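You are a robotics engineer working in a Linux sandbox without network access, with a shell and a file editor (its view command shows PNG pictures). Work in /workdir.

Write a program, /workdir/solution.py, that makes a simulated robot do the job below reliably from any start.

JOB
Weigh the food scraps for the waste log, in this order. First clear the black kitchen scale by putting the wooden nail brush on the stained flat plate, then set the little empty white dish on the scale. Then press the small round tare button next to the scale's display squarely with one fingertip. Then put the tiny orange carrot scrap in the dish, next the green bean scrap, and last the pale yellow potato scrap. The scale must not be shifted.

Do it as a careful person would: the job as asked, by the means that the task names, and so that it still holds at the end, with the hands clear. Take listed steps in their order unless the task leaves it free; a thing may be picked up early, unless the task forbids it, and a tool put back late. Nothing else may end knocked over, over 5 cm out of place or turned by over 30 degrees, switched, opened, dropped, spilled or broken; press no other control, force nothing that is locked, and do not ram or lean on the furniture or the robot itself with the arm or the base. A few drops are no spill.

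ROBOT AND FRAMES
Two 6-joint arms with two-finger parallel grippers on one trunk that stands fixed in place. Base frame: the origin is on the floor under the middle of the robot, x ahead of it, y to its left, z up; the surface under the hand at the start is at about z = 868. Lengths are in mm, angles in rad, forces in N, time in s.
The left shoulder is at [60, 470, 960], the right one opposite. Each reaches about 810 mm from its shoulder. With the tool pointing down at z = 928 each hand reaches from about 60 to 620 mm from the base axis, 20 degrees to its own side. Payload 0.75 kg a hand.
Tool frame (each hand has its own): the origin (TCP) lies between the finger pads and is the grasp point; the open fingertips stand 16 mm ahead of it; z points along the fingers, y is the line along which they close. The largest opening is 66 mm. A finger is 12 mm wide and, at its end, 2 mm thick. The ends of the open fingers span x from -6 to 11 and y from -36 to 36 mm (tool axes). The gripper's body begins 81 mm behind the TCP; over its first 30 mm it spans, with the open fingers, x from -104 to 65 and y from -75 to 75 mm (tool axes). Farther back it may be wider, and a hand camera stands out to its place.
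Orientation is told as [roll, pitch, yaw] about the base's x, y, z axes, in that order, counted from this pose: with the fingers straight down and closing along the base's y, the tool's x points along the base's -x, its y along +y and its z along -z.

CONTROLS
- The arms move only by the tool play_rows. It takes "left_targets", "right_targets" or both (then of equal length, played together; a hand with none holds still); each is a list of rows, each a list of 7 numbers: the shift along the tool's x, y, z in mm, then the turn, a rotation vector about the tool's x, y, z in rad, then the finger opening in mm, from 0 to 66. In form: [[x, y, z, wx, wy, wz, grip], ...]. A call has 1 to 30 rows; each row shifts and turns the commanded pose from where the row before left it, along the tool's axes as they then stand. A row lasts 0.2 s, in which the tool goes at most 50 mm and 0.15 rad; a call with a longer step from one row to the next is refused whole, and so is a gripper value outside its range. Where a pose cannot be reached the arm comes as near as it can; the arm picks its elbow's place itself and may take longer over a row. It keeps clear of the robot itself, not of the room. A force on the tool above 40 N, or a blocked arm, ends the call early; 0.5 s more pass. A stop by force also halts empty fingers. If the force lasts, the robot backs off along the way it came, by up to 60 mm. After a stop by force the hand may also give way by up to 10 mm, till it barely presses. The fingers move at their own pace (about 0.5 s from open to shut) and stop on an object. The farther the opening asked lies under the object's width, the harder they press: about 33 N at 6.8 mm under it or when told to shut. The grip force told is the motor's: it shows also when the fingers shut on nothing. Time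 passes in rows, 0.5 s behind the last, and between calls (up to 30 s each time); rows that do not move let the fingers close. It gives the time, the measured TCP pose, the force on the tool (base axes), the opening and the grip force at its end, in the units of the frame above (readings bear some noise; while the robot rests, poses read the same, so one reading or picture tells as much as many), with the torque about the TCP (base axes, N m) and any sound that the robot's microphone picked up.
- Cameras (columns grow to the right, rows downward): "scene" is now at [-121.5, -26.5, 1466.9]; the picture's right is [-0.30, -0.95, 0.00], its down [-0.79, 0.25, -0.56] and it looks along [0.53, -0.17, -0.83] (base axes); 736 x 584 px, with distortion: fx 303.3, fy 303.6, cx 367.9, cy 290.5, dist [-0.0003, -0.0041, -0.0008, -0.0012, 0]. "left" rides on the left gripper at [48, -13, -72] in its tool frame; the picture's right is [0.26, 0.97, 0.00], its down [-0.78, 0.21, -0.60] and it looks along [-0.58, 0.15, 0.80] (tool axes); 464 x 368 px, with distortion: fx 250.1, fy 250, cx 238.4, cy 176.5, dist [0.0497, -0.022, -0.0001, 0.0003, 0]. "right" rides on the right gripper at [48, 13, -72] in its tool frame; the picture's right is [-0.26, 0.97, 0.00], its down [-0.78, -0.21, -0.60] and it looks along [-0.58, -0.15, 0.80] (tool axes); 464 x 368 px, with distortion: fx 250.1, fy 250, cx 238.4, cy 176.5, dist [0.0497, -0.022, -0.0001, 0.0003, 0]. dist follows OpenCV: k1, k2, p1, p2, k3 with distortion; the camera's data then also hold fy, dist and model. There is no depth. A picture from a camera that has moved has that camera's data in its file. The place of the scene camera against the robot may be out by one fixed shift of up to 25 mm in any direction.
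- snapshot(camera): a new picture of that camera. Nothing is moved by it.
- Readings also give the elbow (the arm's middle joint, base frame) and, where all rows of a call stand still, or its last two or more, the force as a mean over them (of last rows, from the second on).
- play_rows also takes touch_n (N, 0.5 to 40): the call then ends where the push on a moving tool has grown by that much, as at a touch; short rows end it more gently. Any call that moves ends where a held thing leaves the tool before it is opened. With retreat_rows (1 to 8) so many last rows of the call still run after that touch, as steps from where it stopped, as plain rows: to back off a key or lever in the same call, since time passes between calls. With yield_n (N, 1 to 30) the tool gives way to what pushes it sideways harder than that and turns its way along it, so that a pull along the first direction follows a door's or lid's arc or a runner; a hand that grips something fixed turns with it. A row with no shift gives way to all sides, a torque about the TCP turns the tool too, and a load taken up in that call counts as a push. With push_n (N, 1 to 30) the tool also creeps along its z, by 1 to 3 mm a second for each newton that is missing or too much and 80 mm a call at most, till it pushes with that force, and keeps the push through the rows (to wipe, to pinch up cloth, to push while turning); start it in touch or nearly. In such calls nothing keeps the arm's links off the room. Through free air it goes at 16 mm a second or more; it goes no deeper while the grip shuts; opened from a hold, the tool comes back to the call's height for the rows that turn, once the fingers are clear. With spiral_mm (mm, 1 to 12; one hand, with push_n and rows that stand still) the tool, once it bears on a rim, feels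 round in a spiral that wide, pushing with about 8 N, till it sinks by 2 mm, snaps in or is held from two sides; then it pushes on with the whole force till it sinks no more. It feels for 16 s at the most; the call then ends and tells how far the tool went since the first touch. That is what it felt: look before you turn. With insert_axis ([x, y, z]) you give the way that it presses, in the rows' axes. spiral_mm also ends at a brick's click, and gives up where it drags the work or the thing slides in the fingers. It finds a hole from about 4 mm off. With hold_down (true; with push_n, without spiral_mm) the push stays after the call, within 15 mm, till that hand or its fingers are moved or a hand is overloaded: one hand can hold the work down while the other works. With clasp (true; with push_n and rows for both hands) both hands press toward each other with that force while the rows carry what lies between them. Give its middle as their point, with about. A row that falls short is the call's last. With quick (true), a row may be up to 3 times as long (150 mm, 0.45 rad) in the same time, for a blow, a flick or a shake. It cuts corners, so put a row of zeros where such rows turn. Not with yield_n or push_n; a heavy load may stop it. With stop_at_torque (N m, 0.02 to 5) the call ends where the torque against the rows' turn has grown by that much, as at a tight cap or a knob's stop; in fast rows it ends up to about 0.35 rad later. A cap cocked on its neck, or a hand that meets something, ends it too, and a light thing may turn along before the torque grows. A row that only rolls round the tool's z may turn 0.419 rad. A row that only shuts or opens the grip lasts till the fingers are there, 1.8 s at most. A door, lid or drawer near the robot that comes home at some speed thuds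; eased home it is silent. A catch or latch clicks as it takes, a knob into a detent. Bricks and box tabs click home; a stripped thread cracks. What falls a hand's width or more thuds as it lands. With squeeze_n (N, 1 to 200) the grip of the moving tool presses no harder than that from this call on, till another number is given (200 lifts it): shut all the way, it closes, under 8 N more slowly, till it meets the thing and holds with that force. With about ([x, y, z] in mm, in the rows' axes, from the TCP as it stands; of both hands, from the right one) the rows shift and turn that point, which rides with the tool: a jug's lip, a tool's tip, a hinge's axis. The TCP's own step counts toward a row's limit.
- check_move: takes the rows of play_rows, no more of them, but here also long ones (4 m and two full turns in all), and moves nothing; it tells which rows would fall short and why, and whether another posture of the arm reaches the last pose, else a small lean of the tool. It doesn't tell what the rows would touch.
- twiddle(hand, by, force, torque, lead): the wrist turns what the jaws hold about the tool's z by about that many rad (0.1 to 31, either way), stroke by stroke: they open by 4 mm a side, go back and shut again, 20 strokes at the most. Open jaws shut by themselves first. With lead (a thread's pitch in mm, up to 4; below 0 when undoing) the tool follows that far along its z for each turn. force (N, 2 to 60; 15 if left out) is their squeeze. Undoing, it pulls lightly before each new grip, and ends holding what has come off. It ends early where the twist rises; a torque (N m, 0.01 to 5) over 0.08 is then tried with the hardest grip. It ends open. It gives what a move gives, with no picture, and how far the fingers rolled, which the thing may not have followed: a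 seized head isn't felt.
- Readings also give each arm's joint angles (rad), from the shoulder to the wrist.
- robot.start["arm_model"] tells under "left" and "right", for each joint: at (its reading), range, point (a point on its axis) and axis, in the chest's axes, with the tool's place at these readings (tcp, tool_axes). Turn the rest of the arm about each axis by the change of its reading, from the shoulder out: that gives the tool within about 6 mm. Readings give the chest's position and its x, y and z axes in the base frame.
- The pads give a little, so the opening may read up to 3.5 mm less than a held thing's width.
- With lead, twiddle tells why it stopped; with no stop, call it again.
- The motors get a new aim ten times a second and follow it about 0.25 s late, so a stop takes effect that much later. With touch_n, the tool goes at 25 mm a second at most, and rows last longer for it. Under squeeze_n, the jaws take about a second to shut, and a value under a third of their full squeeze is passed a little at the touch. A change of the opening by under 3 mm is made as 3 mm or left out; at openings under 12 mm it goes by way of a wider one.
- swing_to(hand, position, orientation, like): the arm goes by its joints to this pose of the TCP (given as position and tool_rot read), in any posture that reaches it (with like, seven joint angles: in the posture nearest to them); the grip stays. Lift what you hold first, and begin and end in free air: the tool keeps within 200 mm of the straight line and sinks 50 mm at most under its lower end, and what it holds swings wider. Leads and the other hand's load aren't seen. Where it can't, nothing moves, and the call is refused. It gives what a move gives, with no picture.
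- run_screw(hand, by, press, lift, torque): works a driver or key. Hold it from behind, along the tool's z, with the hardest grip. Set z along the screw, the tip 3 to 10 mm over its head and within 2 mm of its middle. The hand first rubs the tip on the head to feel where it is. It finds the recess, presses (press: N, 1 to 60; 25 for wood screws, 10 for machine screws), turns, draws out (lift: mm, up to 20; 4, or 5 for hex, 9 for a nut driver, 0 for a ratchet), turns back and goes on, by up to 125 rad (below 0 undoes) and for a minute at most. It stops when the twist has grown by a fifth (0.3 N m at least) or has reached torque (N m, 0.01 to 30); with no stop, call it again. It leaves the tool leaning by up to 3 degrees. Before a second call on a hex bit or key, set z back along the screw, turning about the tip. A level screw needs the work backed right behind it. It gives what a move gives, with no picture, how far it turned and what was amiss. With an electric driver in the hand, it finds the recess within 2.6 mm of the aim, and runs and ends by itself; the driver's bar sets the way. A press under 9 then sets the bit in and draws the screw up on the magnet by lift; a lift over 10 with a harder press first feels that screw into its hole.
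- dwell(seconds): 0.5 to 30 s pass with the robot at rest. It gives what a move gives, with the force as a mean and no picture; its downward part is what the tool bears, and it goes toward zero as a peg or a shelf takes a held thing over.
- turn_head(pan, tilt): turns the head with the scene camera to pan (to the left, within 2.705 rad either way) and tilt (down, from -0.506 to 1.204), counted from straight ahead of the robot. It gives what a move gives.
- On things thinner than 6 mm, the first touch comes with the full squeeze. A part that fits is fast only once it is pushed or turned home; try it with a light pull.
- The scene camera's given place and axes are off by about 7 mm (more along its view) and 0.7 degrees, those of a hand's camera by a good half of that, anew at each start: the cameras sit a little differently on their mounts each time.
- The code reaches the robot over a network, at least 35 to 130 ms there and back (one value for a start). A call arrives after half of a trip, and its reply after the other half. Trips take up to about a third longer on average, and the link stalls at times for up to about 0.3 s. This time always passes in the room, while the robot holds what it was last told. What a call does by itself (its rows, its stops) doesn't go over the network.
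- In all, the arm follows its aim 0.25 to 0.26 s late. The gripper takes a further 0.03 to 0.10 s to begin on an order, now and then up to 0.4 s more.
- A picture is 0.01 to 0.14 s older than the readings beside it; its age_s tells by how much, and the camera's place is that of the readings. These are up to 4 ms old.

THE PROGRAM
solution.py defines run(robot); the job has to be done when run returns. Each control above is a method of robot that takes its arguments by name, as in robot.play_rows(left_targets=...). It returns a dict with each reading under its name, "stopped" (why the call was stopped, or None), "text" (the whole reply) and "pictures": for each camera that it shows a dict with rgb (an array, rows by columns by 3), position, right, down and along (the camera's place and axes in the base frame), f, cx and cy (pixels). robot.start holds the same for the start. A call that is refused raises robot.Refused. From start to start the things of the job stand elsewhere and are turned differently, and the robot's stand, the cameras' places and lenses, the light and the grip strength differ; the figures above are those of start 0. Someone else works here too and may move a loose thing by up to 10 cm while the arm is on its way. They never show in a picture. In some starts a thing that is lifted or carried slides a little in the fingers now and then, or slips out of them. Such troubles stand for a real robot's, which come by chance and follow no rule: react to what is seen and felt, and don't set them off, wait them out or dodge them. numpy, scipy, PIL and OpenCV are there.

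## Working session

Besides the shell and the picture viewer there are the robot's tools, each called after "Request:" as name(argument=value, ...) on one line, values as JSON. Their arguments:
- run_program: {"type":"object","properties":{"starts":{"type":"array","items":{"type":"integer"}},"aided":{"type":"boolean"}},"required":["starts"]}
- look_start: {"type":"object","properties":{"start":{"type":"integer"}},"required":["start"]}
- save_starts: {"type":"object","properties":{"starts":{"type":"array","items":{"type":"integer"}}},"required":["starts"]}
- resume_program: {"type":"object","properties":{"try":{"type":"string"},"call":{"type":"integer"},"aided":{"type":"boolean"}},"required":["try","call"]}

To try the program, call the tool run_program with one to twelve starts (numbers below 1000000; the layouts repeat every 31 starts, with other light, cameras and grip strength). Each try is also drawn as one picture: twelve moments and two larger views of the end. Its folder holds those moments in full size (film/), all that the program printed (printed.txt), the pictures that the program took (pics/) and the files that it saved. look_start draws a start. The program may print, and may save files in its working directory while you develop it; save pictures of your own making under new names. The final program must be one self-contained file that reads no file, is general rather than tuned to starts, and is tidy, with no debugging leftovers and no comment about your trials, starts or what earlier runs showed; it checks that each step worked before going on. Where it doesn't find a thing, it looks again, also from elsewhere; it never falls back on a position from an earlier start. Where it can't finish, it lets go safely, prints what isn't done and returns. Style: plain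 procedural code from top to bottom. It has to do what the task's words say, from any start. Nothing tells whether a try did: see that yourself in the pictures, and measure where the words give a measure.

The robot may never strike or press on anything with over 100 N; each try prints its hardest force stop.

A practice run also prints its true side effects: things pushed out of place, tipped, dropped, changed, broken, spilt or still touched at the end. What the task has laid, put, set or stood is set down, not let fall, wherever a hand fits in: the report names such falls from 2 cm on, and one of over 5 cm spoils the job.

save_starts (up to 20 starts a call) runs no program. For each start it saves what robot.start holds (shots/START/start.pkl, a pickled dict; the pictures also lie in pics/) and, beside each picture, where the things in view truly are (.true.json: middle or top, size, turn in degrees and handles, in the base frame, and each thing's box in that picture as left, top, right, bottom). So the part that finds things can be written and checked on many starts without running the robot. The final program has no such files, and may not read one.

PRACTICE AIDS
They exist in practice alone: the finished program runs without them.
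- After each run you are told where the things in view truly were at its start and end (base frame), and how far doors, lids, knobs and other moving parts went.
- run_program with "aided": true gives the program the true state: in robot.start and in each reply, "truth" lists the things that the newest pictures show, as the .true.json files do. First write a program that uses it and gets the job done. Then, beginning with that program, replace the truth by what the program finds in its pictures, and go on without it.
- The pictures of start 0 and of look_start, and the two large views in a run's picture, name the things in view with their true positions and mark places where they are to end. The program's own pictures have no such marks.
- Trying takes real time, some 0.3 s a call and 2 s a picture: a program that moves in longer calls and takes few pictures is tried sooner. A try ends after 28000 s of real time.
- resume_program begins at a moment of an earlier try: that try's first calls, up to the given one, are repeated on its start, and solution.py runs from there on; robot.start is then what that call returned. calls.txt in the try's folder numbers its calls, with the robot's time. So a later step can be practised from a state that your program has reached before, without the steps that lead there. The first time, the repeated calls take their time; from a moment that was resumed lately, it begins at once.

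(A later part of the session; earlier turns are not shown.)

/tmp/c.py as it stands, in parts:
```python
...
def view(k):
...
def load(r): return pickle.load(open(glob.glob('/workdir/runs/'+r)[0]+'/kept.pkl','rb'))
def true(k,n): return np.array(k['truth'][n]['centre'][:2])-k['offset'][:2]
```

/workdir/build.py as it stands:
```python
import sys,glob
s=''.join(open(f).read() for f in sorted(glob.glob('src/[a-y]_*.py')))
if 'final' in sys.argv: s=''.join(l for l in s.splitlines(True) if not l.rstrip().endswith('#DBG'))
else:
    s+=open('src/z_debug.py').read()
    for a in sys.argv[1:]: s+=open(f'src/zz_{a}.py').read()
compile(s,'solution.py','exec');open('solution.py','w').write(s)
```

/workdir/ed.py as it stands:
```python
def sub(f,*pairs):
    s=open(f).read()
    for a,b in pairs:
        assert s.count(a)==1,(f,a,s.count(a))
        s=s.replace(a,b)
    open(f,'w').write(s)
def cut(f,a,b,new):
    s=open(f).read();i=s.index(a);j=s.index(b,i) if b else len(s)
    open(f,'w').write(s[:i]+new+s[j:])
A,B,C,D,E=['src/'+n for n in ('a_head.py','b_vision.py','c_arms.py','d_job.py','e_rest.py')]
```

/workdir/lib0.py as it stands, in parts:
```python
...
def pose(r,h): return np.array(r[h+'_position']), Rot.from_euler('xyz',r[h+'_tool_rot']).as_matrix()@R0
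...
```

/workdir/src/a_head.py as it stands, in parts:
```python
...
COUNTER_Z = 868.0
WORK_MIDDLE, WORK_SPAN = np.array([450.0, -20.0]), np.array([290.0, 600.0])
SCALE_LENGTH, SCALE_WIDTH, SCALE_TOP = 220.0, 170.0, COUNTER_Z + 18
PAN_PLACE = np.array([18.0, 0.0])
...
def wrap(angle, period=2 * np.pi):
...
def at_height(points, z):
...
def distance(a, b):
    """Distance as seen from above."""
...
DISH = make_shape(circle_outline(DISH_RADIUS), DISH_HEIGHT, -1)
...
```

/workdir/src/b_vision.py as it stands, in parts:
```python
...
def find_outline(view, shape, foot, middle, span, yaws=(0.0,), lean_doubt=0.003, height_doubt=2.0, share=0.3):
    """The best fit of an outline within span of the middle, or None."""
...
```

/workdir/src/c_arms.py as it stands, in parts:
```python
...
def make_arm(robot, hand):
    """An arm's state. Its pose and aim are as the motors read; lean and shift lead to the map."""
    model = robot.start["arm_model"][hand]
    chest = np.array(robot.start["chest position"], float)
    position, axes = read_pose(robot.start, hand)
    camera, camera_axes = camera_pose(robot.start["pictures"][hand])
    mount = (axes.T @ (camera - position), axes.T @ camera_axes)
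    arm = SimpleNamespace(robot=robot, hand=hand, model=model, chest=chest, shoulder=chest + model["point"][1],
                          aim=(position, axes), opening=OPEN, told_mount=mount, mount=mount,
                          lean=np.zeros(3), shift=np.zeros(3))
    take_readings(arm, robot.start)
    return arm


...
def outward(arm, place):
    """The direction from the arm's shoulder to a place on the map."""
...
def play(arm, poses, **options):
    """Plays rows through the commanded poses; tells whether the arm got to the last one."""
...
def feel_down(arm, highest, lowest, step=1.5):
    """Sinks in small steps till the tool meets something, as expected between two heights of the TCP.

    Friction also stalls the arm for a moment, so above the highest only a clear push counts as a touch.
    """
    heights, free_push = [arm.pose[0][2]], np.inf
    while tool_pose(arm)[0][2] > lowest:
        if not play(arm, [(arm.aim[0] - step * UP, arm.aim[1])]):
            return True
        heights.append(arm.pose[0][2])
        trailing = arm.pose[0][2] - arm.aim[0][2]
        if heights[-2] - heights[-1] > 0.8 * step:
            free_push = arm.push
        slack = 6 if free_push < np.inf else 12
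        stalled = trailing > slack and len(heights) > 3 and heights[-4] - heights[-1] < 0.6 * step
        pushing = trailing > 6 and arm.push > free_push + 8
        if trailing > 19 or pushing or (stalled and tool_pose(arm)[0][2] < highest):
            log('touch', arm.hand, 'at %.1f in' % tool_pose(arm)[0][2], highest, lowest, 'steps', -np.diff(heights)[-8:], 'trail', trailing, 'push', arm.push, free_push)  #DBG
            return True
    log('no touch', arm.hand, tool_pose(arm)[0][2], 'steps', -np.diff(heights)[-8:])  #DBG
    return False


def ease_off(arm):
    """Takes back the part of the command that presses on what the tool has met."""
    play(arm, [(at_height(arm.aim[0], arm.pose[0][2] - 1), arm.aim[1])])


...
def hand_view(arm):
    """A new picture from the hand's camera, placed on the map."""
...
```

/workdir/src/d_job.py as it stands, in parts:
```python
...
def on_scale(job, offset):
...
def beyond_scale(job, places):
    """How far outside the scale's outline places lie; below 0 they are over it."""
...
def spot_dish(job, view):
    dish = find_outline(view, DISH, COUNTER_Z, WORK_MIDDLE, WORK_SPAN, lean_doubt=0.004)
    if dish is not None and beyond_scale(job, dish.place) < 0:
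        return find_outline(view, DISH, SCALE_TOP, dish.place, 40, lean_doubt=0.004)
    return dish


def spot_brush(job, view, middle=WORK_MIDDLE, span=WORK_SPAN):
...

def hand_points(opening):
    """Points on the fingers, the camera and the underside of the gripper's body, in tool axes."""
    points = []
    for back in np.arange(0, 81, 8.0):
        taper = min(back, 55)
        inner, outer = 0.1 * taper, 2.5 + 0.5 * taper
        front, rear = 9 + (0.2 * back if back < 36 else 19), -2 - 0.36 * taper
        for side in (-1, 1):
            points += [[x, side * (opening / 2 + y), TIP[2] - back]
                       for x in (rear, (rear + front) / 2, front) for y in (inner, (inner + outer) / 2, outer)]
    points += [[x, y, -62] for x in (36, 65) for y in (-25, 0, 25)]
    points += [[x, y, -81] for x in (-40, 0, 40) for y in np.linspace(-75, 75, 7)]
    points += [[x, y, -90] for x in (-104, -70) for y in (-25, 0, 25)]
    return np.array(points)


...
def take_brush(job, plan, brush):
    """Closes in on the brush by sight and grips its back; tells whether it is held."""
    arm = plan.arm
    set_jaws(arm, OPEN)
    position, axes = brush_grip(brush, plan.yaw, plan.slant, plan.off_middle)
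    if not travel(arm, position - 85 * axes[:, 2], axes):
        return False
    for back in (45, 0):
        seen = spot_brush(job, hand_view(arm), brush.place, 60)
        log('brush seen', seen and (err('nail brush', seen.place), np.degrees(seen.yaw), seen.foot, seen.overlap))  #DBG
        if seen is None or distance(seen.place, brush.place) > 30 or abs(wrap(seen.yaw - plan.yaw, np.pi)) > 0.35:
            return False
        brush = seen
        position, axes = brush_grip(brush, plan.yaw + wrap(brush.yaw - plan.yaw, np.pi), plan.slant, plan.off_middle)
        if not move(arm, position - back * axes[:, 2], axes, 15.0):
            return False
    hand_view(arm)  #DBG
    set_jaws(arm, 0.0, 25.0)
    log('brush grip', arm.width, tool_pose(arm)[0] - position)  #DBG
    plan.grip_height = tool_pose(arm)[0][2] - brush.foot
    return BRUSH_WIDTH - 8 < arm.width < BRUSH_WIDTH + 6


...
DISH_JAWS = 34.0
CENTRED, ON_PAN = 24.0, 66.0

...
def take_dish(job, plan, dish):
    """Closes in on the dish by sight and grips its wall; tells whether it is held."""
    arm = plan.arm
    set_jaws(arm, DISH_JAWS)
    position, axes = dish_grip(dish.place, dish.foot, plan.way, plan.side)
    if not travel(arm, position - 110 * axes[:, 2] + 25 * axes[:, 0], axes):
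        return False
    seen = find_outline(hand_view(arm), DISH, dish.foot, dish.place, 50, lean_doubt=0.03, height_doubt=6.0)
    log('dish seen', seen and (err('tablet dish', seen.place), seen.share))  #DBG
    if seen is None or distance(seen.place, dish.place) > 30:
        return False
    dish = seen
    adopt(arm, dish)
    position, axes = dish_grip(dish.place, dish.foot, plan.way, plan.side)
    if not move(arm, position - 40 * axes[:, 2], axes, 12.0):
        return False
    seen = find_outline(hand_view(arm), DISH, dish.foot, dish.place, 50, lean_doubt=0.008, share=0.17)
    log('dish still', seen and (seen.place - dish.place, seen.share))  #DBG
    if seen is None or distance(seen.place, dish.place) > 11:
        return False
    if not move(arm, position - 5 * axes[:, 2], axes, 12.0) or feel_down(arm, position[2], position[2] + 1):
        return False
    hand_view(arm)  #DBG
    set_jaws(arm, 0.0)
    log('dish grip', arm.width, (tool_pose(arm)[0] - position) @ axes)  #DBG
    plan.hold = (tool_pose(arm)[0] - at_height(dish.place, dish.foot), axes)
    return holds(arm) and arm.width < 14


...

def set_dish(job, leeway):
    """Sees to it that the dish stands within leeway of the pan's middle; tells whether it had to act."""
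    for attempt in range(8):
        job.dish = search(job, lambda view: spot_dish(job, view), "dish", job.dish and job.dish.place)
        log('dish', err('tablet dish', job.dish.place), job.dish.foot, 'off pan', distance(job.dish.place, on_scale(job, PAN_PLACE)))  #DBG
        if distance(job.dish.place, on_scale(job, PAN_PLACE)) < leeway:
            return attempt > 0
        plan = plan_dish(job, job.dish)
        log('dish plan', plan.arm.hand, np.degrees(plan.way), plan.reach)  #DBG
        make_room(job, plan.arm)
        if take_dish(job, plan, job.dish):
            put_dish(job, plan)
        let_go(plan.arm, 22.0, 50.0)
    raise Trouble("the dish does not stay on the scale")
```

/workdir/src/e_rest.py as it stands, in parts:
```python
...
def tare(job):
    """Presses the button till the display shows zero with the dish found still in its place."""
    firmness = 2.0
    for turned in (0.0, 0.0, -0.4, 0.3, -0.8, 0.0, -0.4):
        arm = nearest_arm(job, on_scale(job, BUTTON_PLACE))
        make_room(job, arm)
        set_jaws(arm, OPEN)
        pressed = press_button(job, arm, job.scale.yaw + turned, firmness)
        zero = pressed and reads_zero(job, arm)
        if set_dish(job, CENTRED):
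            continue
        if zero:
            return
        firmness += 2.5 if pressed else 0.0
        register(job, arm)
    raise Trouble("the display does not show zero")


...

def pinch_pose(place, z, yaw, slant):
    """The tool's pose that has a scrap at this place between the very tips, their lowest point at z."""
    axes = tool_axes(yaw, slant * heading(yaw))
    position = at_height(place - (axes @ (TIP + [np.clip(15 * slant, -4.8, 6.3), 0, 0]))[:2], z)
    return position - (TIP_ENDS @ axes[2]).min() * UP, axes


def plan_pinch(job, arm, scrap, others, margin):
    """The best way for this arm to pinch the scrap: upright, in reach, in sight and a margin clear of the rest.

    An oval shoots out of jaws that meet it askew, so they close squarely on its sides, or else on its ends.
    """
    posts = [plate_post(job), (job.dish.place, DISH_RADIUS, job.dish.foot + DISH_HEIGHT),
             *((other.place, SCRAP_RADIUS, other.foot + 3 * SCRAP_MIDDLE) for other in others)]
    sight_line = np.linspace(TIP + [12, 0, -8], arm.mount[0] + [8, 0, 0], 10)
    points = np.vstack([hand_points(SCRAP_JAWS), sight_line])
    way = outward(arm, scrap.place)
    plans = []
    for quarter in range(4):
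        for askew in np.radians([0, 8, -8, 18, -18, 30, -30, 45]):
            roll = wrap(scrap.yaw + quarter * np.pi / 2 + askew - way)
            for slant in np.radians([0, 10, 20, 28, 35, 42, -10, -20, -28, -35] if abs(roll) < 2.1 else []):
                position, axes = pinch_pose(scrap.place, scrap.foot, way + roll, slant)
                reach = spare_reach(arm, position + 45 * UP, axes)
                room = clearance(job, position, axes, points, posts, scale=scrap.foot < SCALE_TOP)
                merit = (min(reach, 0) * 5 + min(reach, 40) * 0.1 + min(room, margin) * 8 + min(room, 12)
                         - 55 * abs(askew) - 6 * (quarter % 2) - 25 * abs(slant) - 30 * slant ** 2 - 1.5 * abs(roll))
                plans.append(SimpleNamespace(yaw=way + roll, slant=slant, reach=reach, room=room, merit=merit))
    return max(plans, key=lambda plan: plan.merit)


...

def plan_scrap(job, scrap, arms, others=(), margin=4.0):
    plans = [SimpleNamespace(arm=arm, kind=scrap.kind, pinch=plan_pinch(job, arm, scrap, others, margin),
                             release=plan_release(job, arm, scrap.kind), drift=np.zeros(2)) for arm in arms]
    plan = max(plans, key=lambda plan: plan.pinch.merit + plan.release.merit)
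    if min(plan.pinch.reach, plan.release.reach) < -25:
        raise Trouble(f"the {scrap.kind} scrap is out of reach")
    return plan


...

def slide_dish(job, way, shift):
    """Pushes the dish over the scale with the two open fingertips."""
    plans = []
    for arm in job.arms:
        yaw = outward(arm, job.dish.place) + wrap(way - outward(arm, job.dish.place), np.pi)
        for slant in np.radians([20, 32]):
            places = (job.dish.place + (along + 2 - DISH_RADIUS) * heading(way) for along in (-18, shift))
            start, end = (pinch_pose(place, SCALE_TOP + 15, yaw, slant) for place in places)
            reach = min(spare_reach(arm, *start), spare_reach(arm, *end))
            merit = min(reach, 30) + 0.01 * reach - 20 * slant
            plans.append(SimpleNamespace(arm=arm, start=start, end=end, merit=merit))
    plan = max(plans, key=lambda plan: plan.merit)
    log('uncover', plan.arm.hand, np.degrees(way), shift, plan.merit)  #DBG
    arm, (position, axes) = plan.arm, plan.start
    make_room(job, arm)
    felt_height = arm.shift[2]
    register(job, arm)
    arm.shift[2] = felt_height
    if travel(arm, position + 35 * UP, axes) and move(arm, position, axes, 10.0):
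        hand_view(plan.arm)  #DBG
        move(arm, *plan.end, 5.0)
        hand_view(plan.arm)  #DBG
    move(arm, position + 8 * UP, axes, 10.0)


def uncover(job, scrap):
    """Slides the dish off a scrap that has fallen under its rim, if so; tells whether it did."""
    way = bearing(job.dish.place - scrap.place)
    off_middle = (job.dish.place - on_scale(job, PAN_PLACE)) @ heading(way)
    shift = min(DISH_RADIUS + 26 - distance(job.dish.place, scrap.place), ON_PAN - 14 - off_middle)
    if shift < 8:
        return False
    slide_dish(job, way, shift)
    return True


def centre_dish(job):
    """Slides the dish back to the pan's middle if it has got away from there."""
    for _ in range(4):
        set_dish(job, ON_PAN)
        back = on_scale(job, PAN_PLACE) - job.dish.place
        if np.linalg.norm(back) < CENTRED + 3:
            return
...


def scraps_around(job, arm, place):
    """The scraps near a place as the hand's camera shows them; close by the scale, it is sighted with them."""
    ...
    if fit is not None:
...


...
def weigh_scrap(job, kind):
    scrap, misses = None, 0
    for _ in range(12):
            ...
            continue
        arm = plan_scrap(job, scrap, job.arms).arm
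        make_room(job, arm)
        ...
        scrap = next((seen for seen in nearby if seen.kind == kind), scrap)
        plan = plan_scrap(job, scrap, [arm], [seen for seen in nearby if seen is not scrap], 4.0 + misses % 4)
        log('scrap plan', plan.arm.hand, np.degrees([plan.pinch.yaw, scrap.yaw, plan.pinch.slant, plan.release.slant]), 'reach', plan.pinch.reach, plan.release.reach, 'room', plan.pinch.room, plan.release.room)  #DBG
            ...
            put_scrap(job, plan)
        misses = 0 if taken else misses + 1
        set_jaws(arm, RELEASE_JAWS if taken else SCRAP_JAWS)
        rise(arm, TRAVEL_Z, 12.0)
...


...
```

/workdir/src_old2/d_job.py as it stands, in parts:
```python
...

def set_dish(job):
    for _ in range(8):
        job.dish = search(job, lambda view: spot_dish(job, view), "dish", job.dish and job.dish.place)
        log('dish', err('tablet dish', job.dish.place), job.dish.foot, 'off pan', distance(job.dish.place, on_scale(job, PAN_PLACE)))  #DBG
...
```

```bash
cd /workdir && cat > /tmp/x.py <<'EOF'
from ed import *
sub(C, ('''                          lean=np.zeros(3), shift=np.zeros(3))
''', '''                          lean=np.zeros(3), shift=np.zeros(3), free_trailing=0.0)
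'''),
('''    heights, free_push = [arm.pose[0][2]], np.inf
''', '''    heights, free_push, arm.free_trailing = [arm.pose[0][2]], np.inf, 0.0
'''),
('''            free_push = arm.push
''', '''            free_push, arm.free_trailing = arm.push, trailing
'''),
('''    """Takes back the part of the command that presses on what the tool has met."""
    play(arm, [(at_height(arm.aim[0], arm.pose[0][2] - 1), arm.aim[1])])
''', '''    """Takes back the part of the command that presses on what the tool has met, but not so far that it lifts."""
    play(arm, [(at_height(arm.aim[0], arm.pose[0][2] - max(arm.free_trailing - 3, 1)), arm.aim[1])])
'''))
sub(D, ('''    dish = find_outline(view, DISH, COUNTER_Z, WORK_MIDDLE, WORK_SPAN, lean_doubt=0.004)
    if dish is not None and beyond_scale(job, dish.place) < 0:
        return find_outline(view, DISH, SCALE_TOP, dish.place, 40, lean_doubt=0.004)
    return dish
''', '''    """The dish, on the scale or else on the counter."""
    dish = find_outline(view, DISH, SCALE_TOP, job.scale.place, 130, lean_doubt=0.004)
    if dish is not None and beyond_scale(job, dish.place) < 0:
        return dish
    return find_outline(view, DISH, COUNTER_Z, WORK_MIDDLE, WORK_SPAN, lean_doubt=0.004)
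'''),
('''    for back in (45, 0):
        seen = spot_brush(job, hand_view(arm), brush.place, 60)
''', '''    for back, span in ((45, 55), (0, 25)):
        seen = spot_brush(job, hand_view(arm), brush.place, 60)
'''),
('''distance(seen.place, brush.place) > 30 or abs''', '''distance(seen.place, brush.place) > span or abs'''),
('''    if seen is None or distance(seen.place, dish.place) > 30:
''', '''    if seen is None or distance(seen.place, dish.place) > 48:
'''),
('''def set_dish(job, leeway):
    """Sees to it that the dish stands within leeway of the pan's middle; tells whether it had to act."""
''', '''def set_dish(job):
    """Sees to it that the dish stands on the scale's pan; tells whether it had to act."""
'''),
('''on_scale(job, PAN_PLACE)) < leeway:''', '''on_scale(job, PAN_PLACE)) < ON_PAN:'''),
('CENTRED, ON_PAN = 24.0, 66.0', 'CENTRED, ON_PAN = 27.0, 66.0'))
e = open(E).read()
i, j = e.index('def slide_dish'), e.index('def uncover')
slide = e[i:j]; e = e[:i] + e[j:]
i, j = e.index('def centre_dish'), e.index('def scraps_around')
centre = e[i:j]; e = e[:i] + e[j:]
i, j = e.index('def pinch_pose'), e.index('def plan_pinch')
pinch = e[i:j]; e = e[:i] + e[j:]
open(E, 'w').write(e)
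d = open(D).read().rstrip('\n') + '\n\n\n' + slide + centre
d = d.replace('def hand_points(opening):', pinch + 'def hand_points(opening):')
open(D, 'w').write(d)
sub(D, ('''    """Slides the dish back to the pan's middle if it has got away from there."""
    for _ in range(4):
        set_dish(job, ON_PAN)
''', '''    """Sets the dish on the pan, and slides it to the middle if it stands away from there."""
    for _ in range(5):
        set_dish(job)
'''),
('< CENTRED + 3:', '< CENTRED:'),
('''    """The tool's pose that has a scrap at this place between the very tips, their lowest point at z."""''',
 '''    """The tool's pose that has this place between the very tips, their lowest point at z."""'''))
sub(E, ('''        if set_dish(job, CENTRED):
            continue
''', '''        if set_dish(job):
            centre_dish(job)
            continue
'''),
('''        set_dish(job, ON_PAN)
''', '''        set_dish(job)
'''),
('''        set_dish(job, CENTRED)
''', '''        centre_dish(job)
'''),
('''def plan_pinch(job, arm, scrap, others, margin):
    """The best way for this arm to pinch the scrap: upright, in reach, in sight and a margin clear of the rest.
''', '''def plan_pinch(job, arm, scrap, others, failed):
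    """The best way for this arm to pinch the scrap: upright, in reach, in sight, clear, and unlike the failed ways.
'''),
('''    way = outward(arm, scrap.place)
    plans = []
    for quarter''', '''    way, margin = outward(arm, scrap.place), 4 + len(failed) // 2 % 3
    plans = []
    for quarter'''),
('''                merit = (min(reach, 0) * 5 + min(reach, 40) * 0.1 + min(room, margin) * 8 + min(room, 12)
                         - 55 * abs(askew) - 6 * (quarter % 2) - 25 * abs(slant) - 30 * slant ** 2 - 1.5 * abs(roll))
''', '''                repeats = sum(abs(wrap(way + roll - old.yaw)) < 0.45 and abs(slant - old.slant) < 0.2 for old in failed)
                merit = (min(reach, 0) * 5 + min(reach, 40) * 0.1 + min(room, margin) * 8 + min(room, 12) - 5 * repeats
                         - 55 * abs(askew) - 6 * (quarter % 2) - 25 * abs(slant) - 30 * slant ** 2 - 1.5 * abs(roll))
'''),
('''def plan_scrap(job, scrap, arms, others=(), margin=4.0):
    plans = [SimpleNamespace(arm=arm, kind=scrap.kind, pinch=plan_pinch(job, arm, scrap, others, margin),
''', '''def plan_scrap(job, scrap, arms, others, failed):
    plans = [SimpleNamespace(arm=arm, kind=scrap.kind, pinch=plan_pinch(job, arm, scrap, others, failed),
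'''),
('scrap, misses = None, 0', 'scrap, failed = None, []'),
('plan_scrap(job, scrap, job.arms).arm', 'plan_scrap(job, scrap, job.arms, [], failed).arm'),
('is not scrap], 4.0 + misses % 4)', 'is not scrap], failed)'),
('''        misses = 0 if taken else misses + 1
''', '''        failed = [] if taken else failed + [plan.pinch]
'''))
EOF
PYTHONPATH=.:$PYTHONPATH python3 /tmp/x.py; python3 build.py; cat > /tmp/t4.py <<'EOF'
from c import *
import collections
n=collections.Counter()
for d in sorted(glob.glob('/workdir/runs/025*')+glob.glob('/workdir/runs/027*')):
    K=load(d.split('/')[-1]);job=None;last=None
    for i,k in enumerate(K):
        if k['cam']!='scene' or k['fn'] in('map_scale','run','put_dish','put_brush'): continue
        if last is not None and i-last<2 and k['fn']=='search': continue
        last=i
        T=k['truth']
        job=NS(scale=NS(place=true(k,'kitchen scale'),yaw=np.radians(T['kitchen scale']['yaw']+90)))
        f=S.spot_dish(job,view(k));p=true(k,'tablet dish');on=T['tablet dish']['centre'][2]>895
        ok=f is not None and np.linalg.norm(f.place-p)<14 and (f.foot>880)==on
        n[on,ok]+=1
        if not ok or f.quality<.66: print(d[-11:],i,k['fn'],on,f and (f.place-p,f.foot,round(f.quality,2)))
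print(n)
EOF
time PYTHONPATH=/tmp:$PYTHONPATH python3 /tmp/t4.py
```

```text
025_start49 3 search False (array([-14.4,  -4.2]), 868.0, np.float64(0.81))
025_start49 6 search False (array([-14.4,  -3.9]), 868.0, np.float64(0.81))
025_start49 16 search False (array([-15.7,  -4.8]), 868.0, np.float64(0.82))
027_start32 3 search False (array([ 2.1, -0. ]), 868.0, np.float64(0.66))
027_start54 36 search True (array([3.5, 0.9]), 886.0, np.float64(0.66))
027_start54 45 put_scrap True (array([0.4, 2.1]), 886.0, np.float64(0.62))
027_start54 55 put_scrap True (array([0.8, 2. ]), 886.0, np.float64(0.6))
027_start54 65 put_scrap True (array([1.1, 2. ]), 886.0, np.float64(0.61))
Counter({(True, True): 229, (False, True): 86, (False, np.False_): 3})
real	1m53.003s
user	1m49.607s
sys	0m1.699s
```

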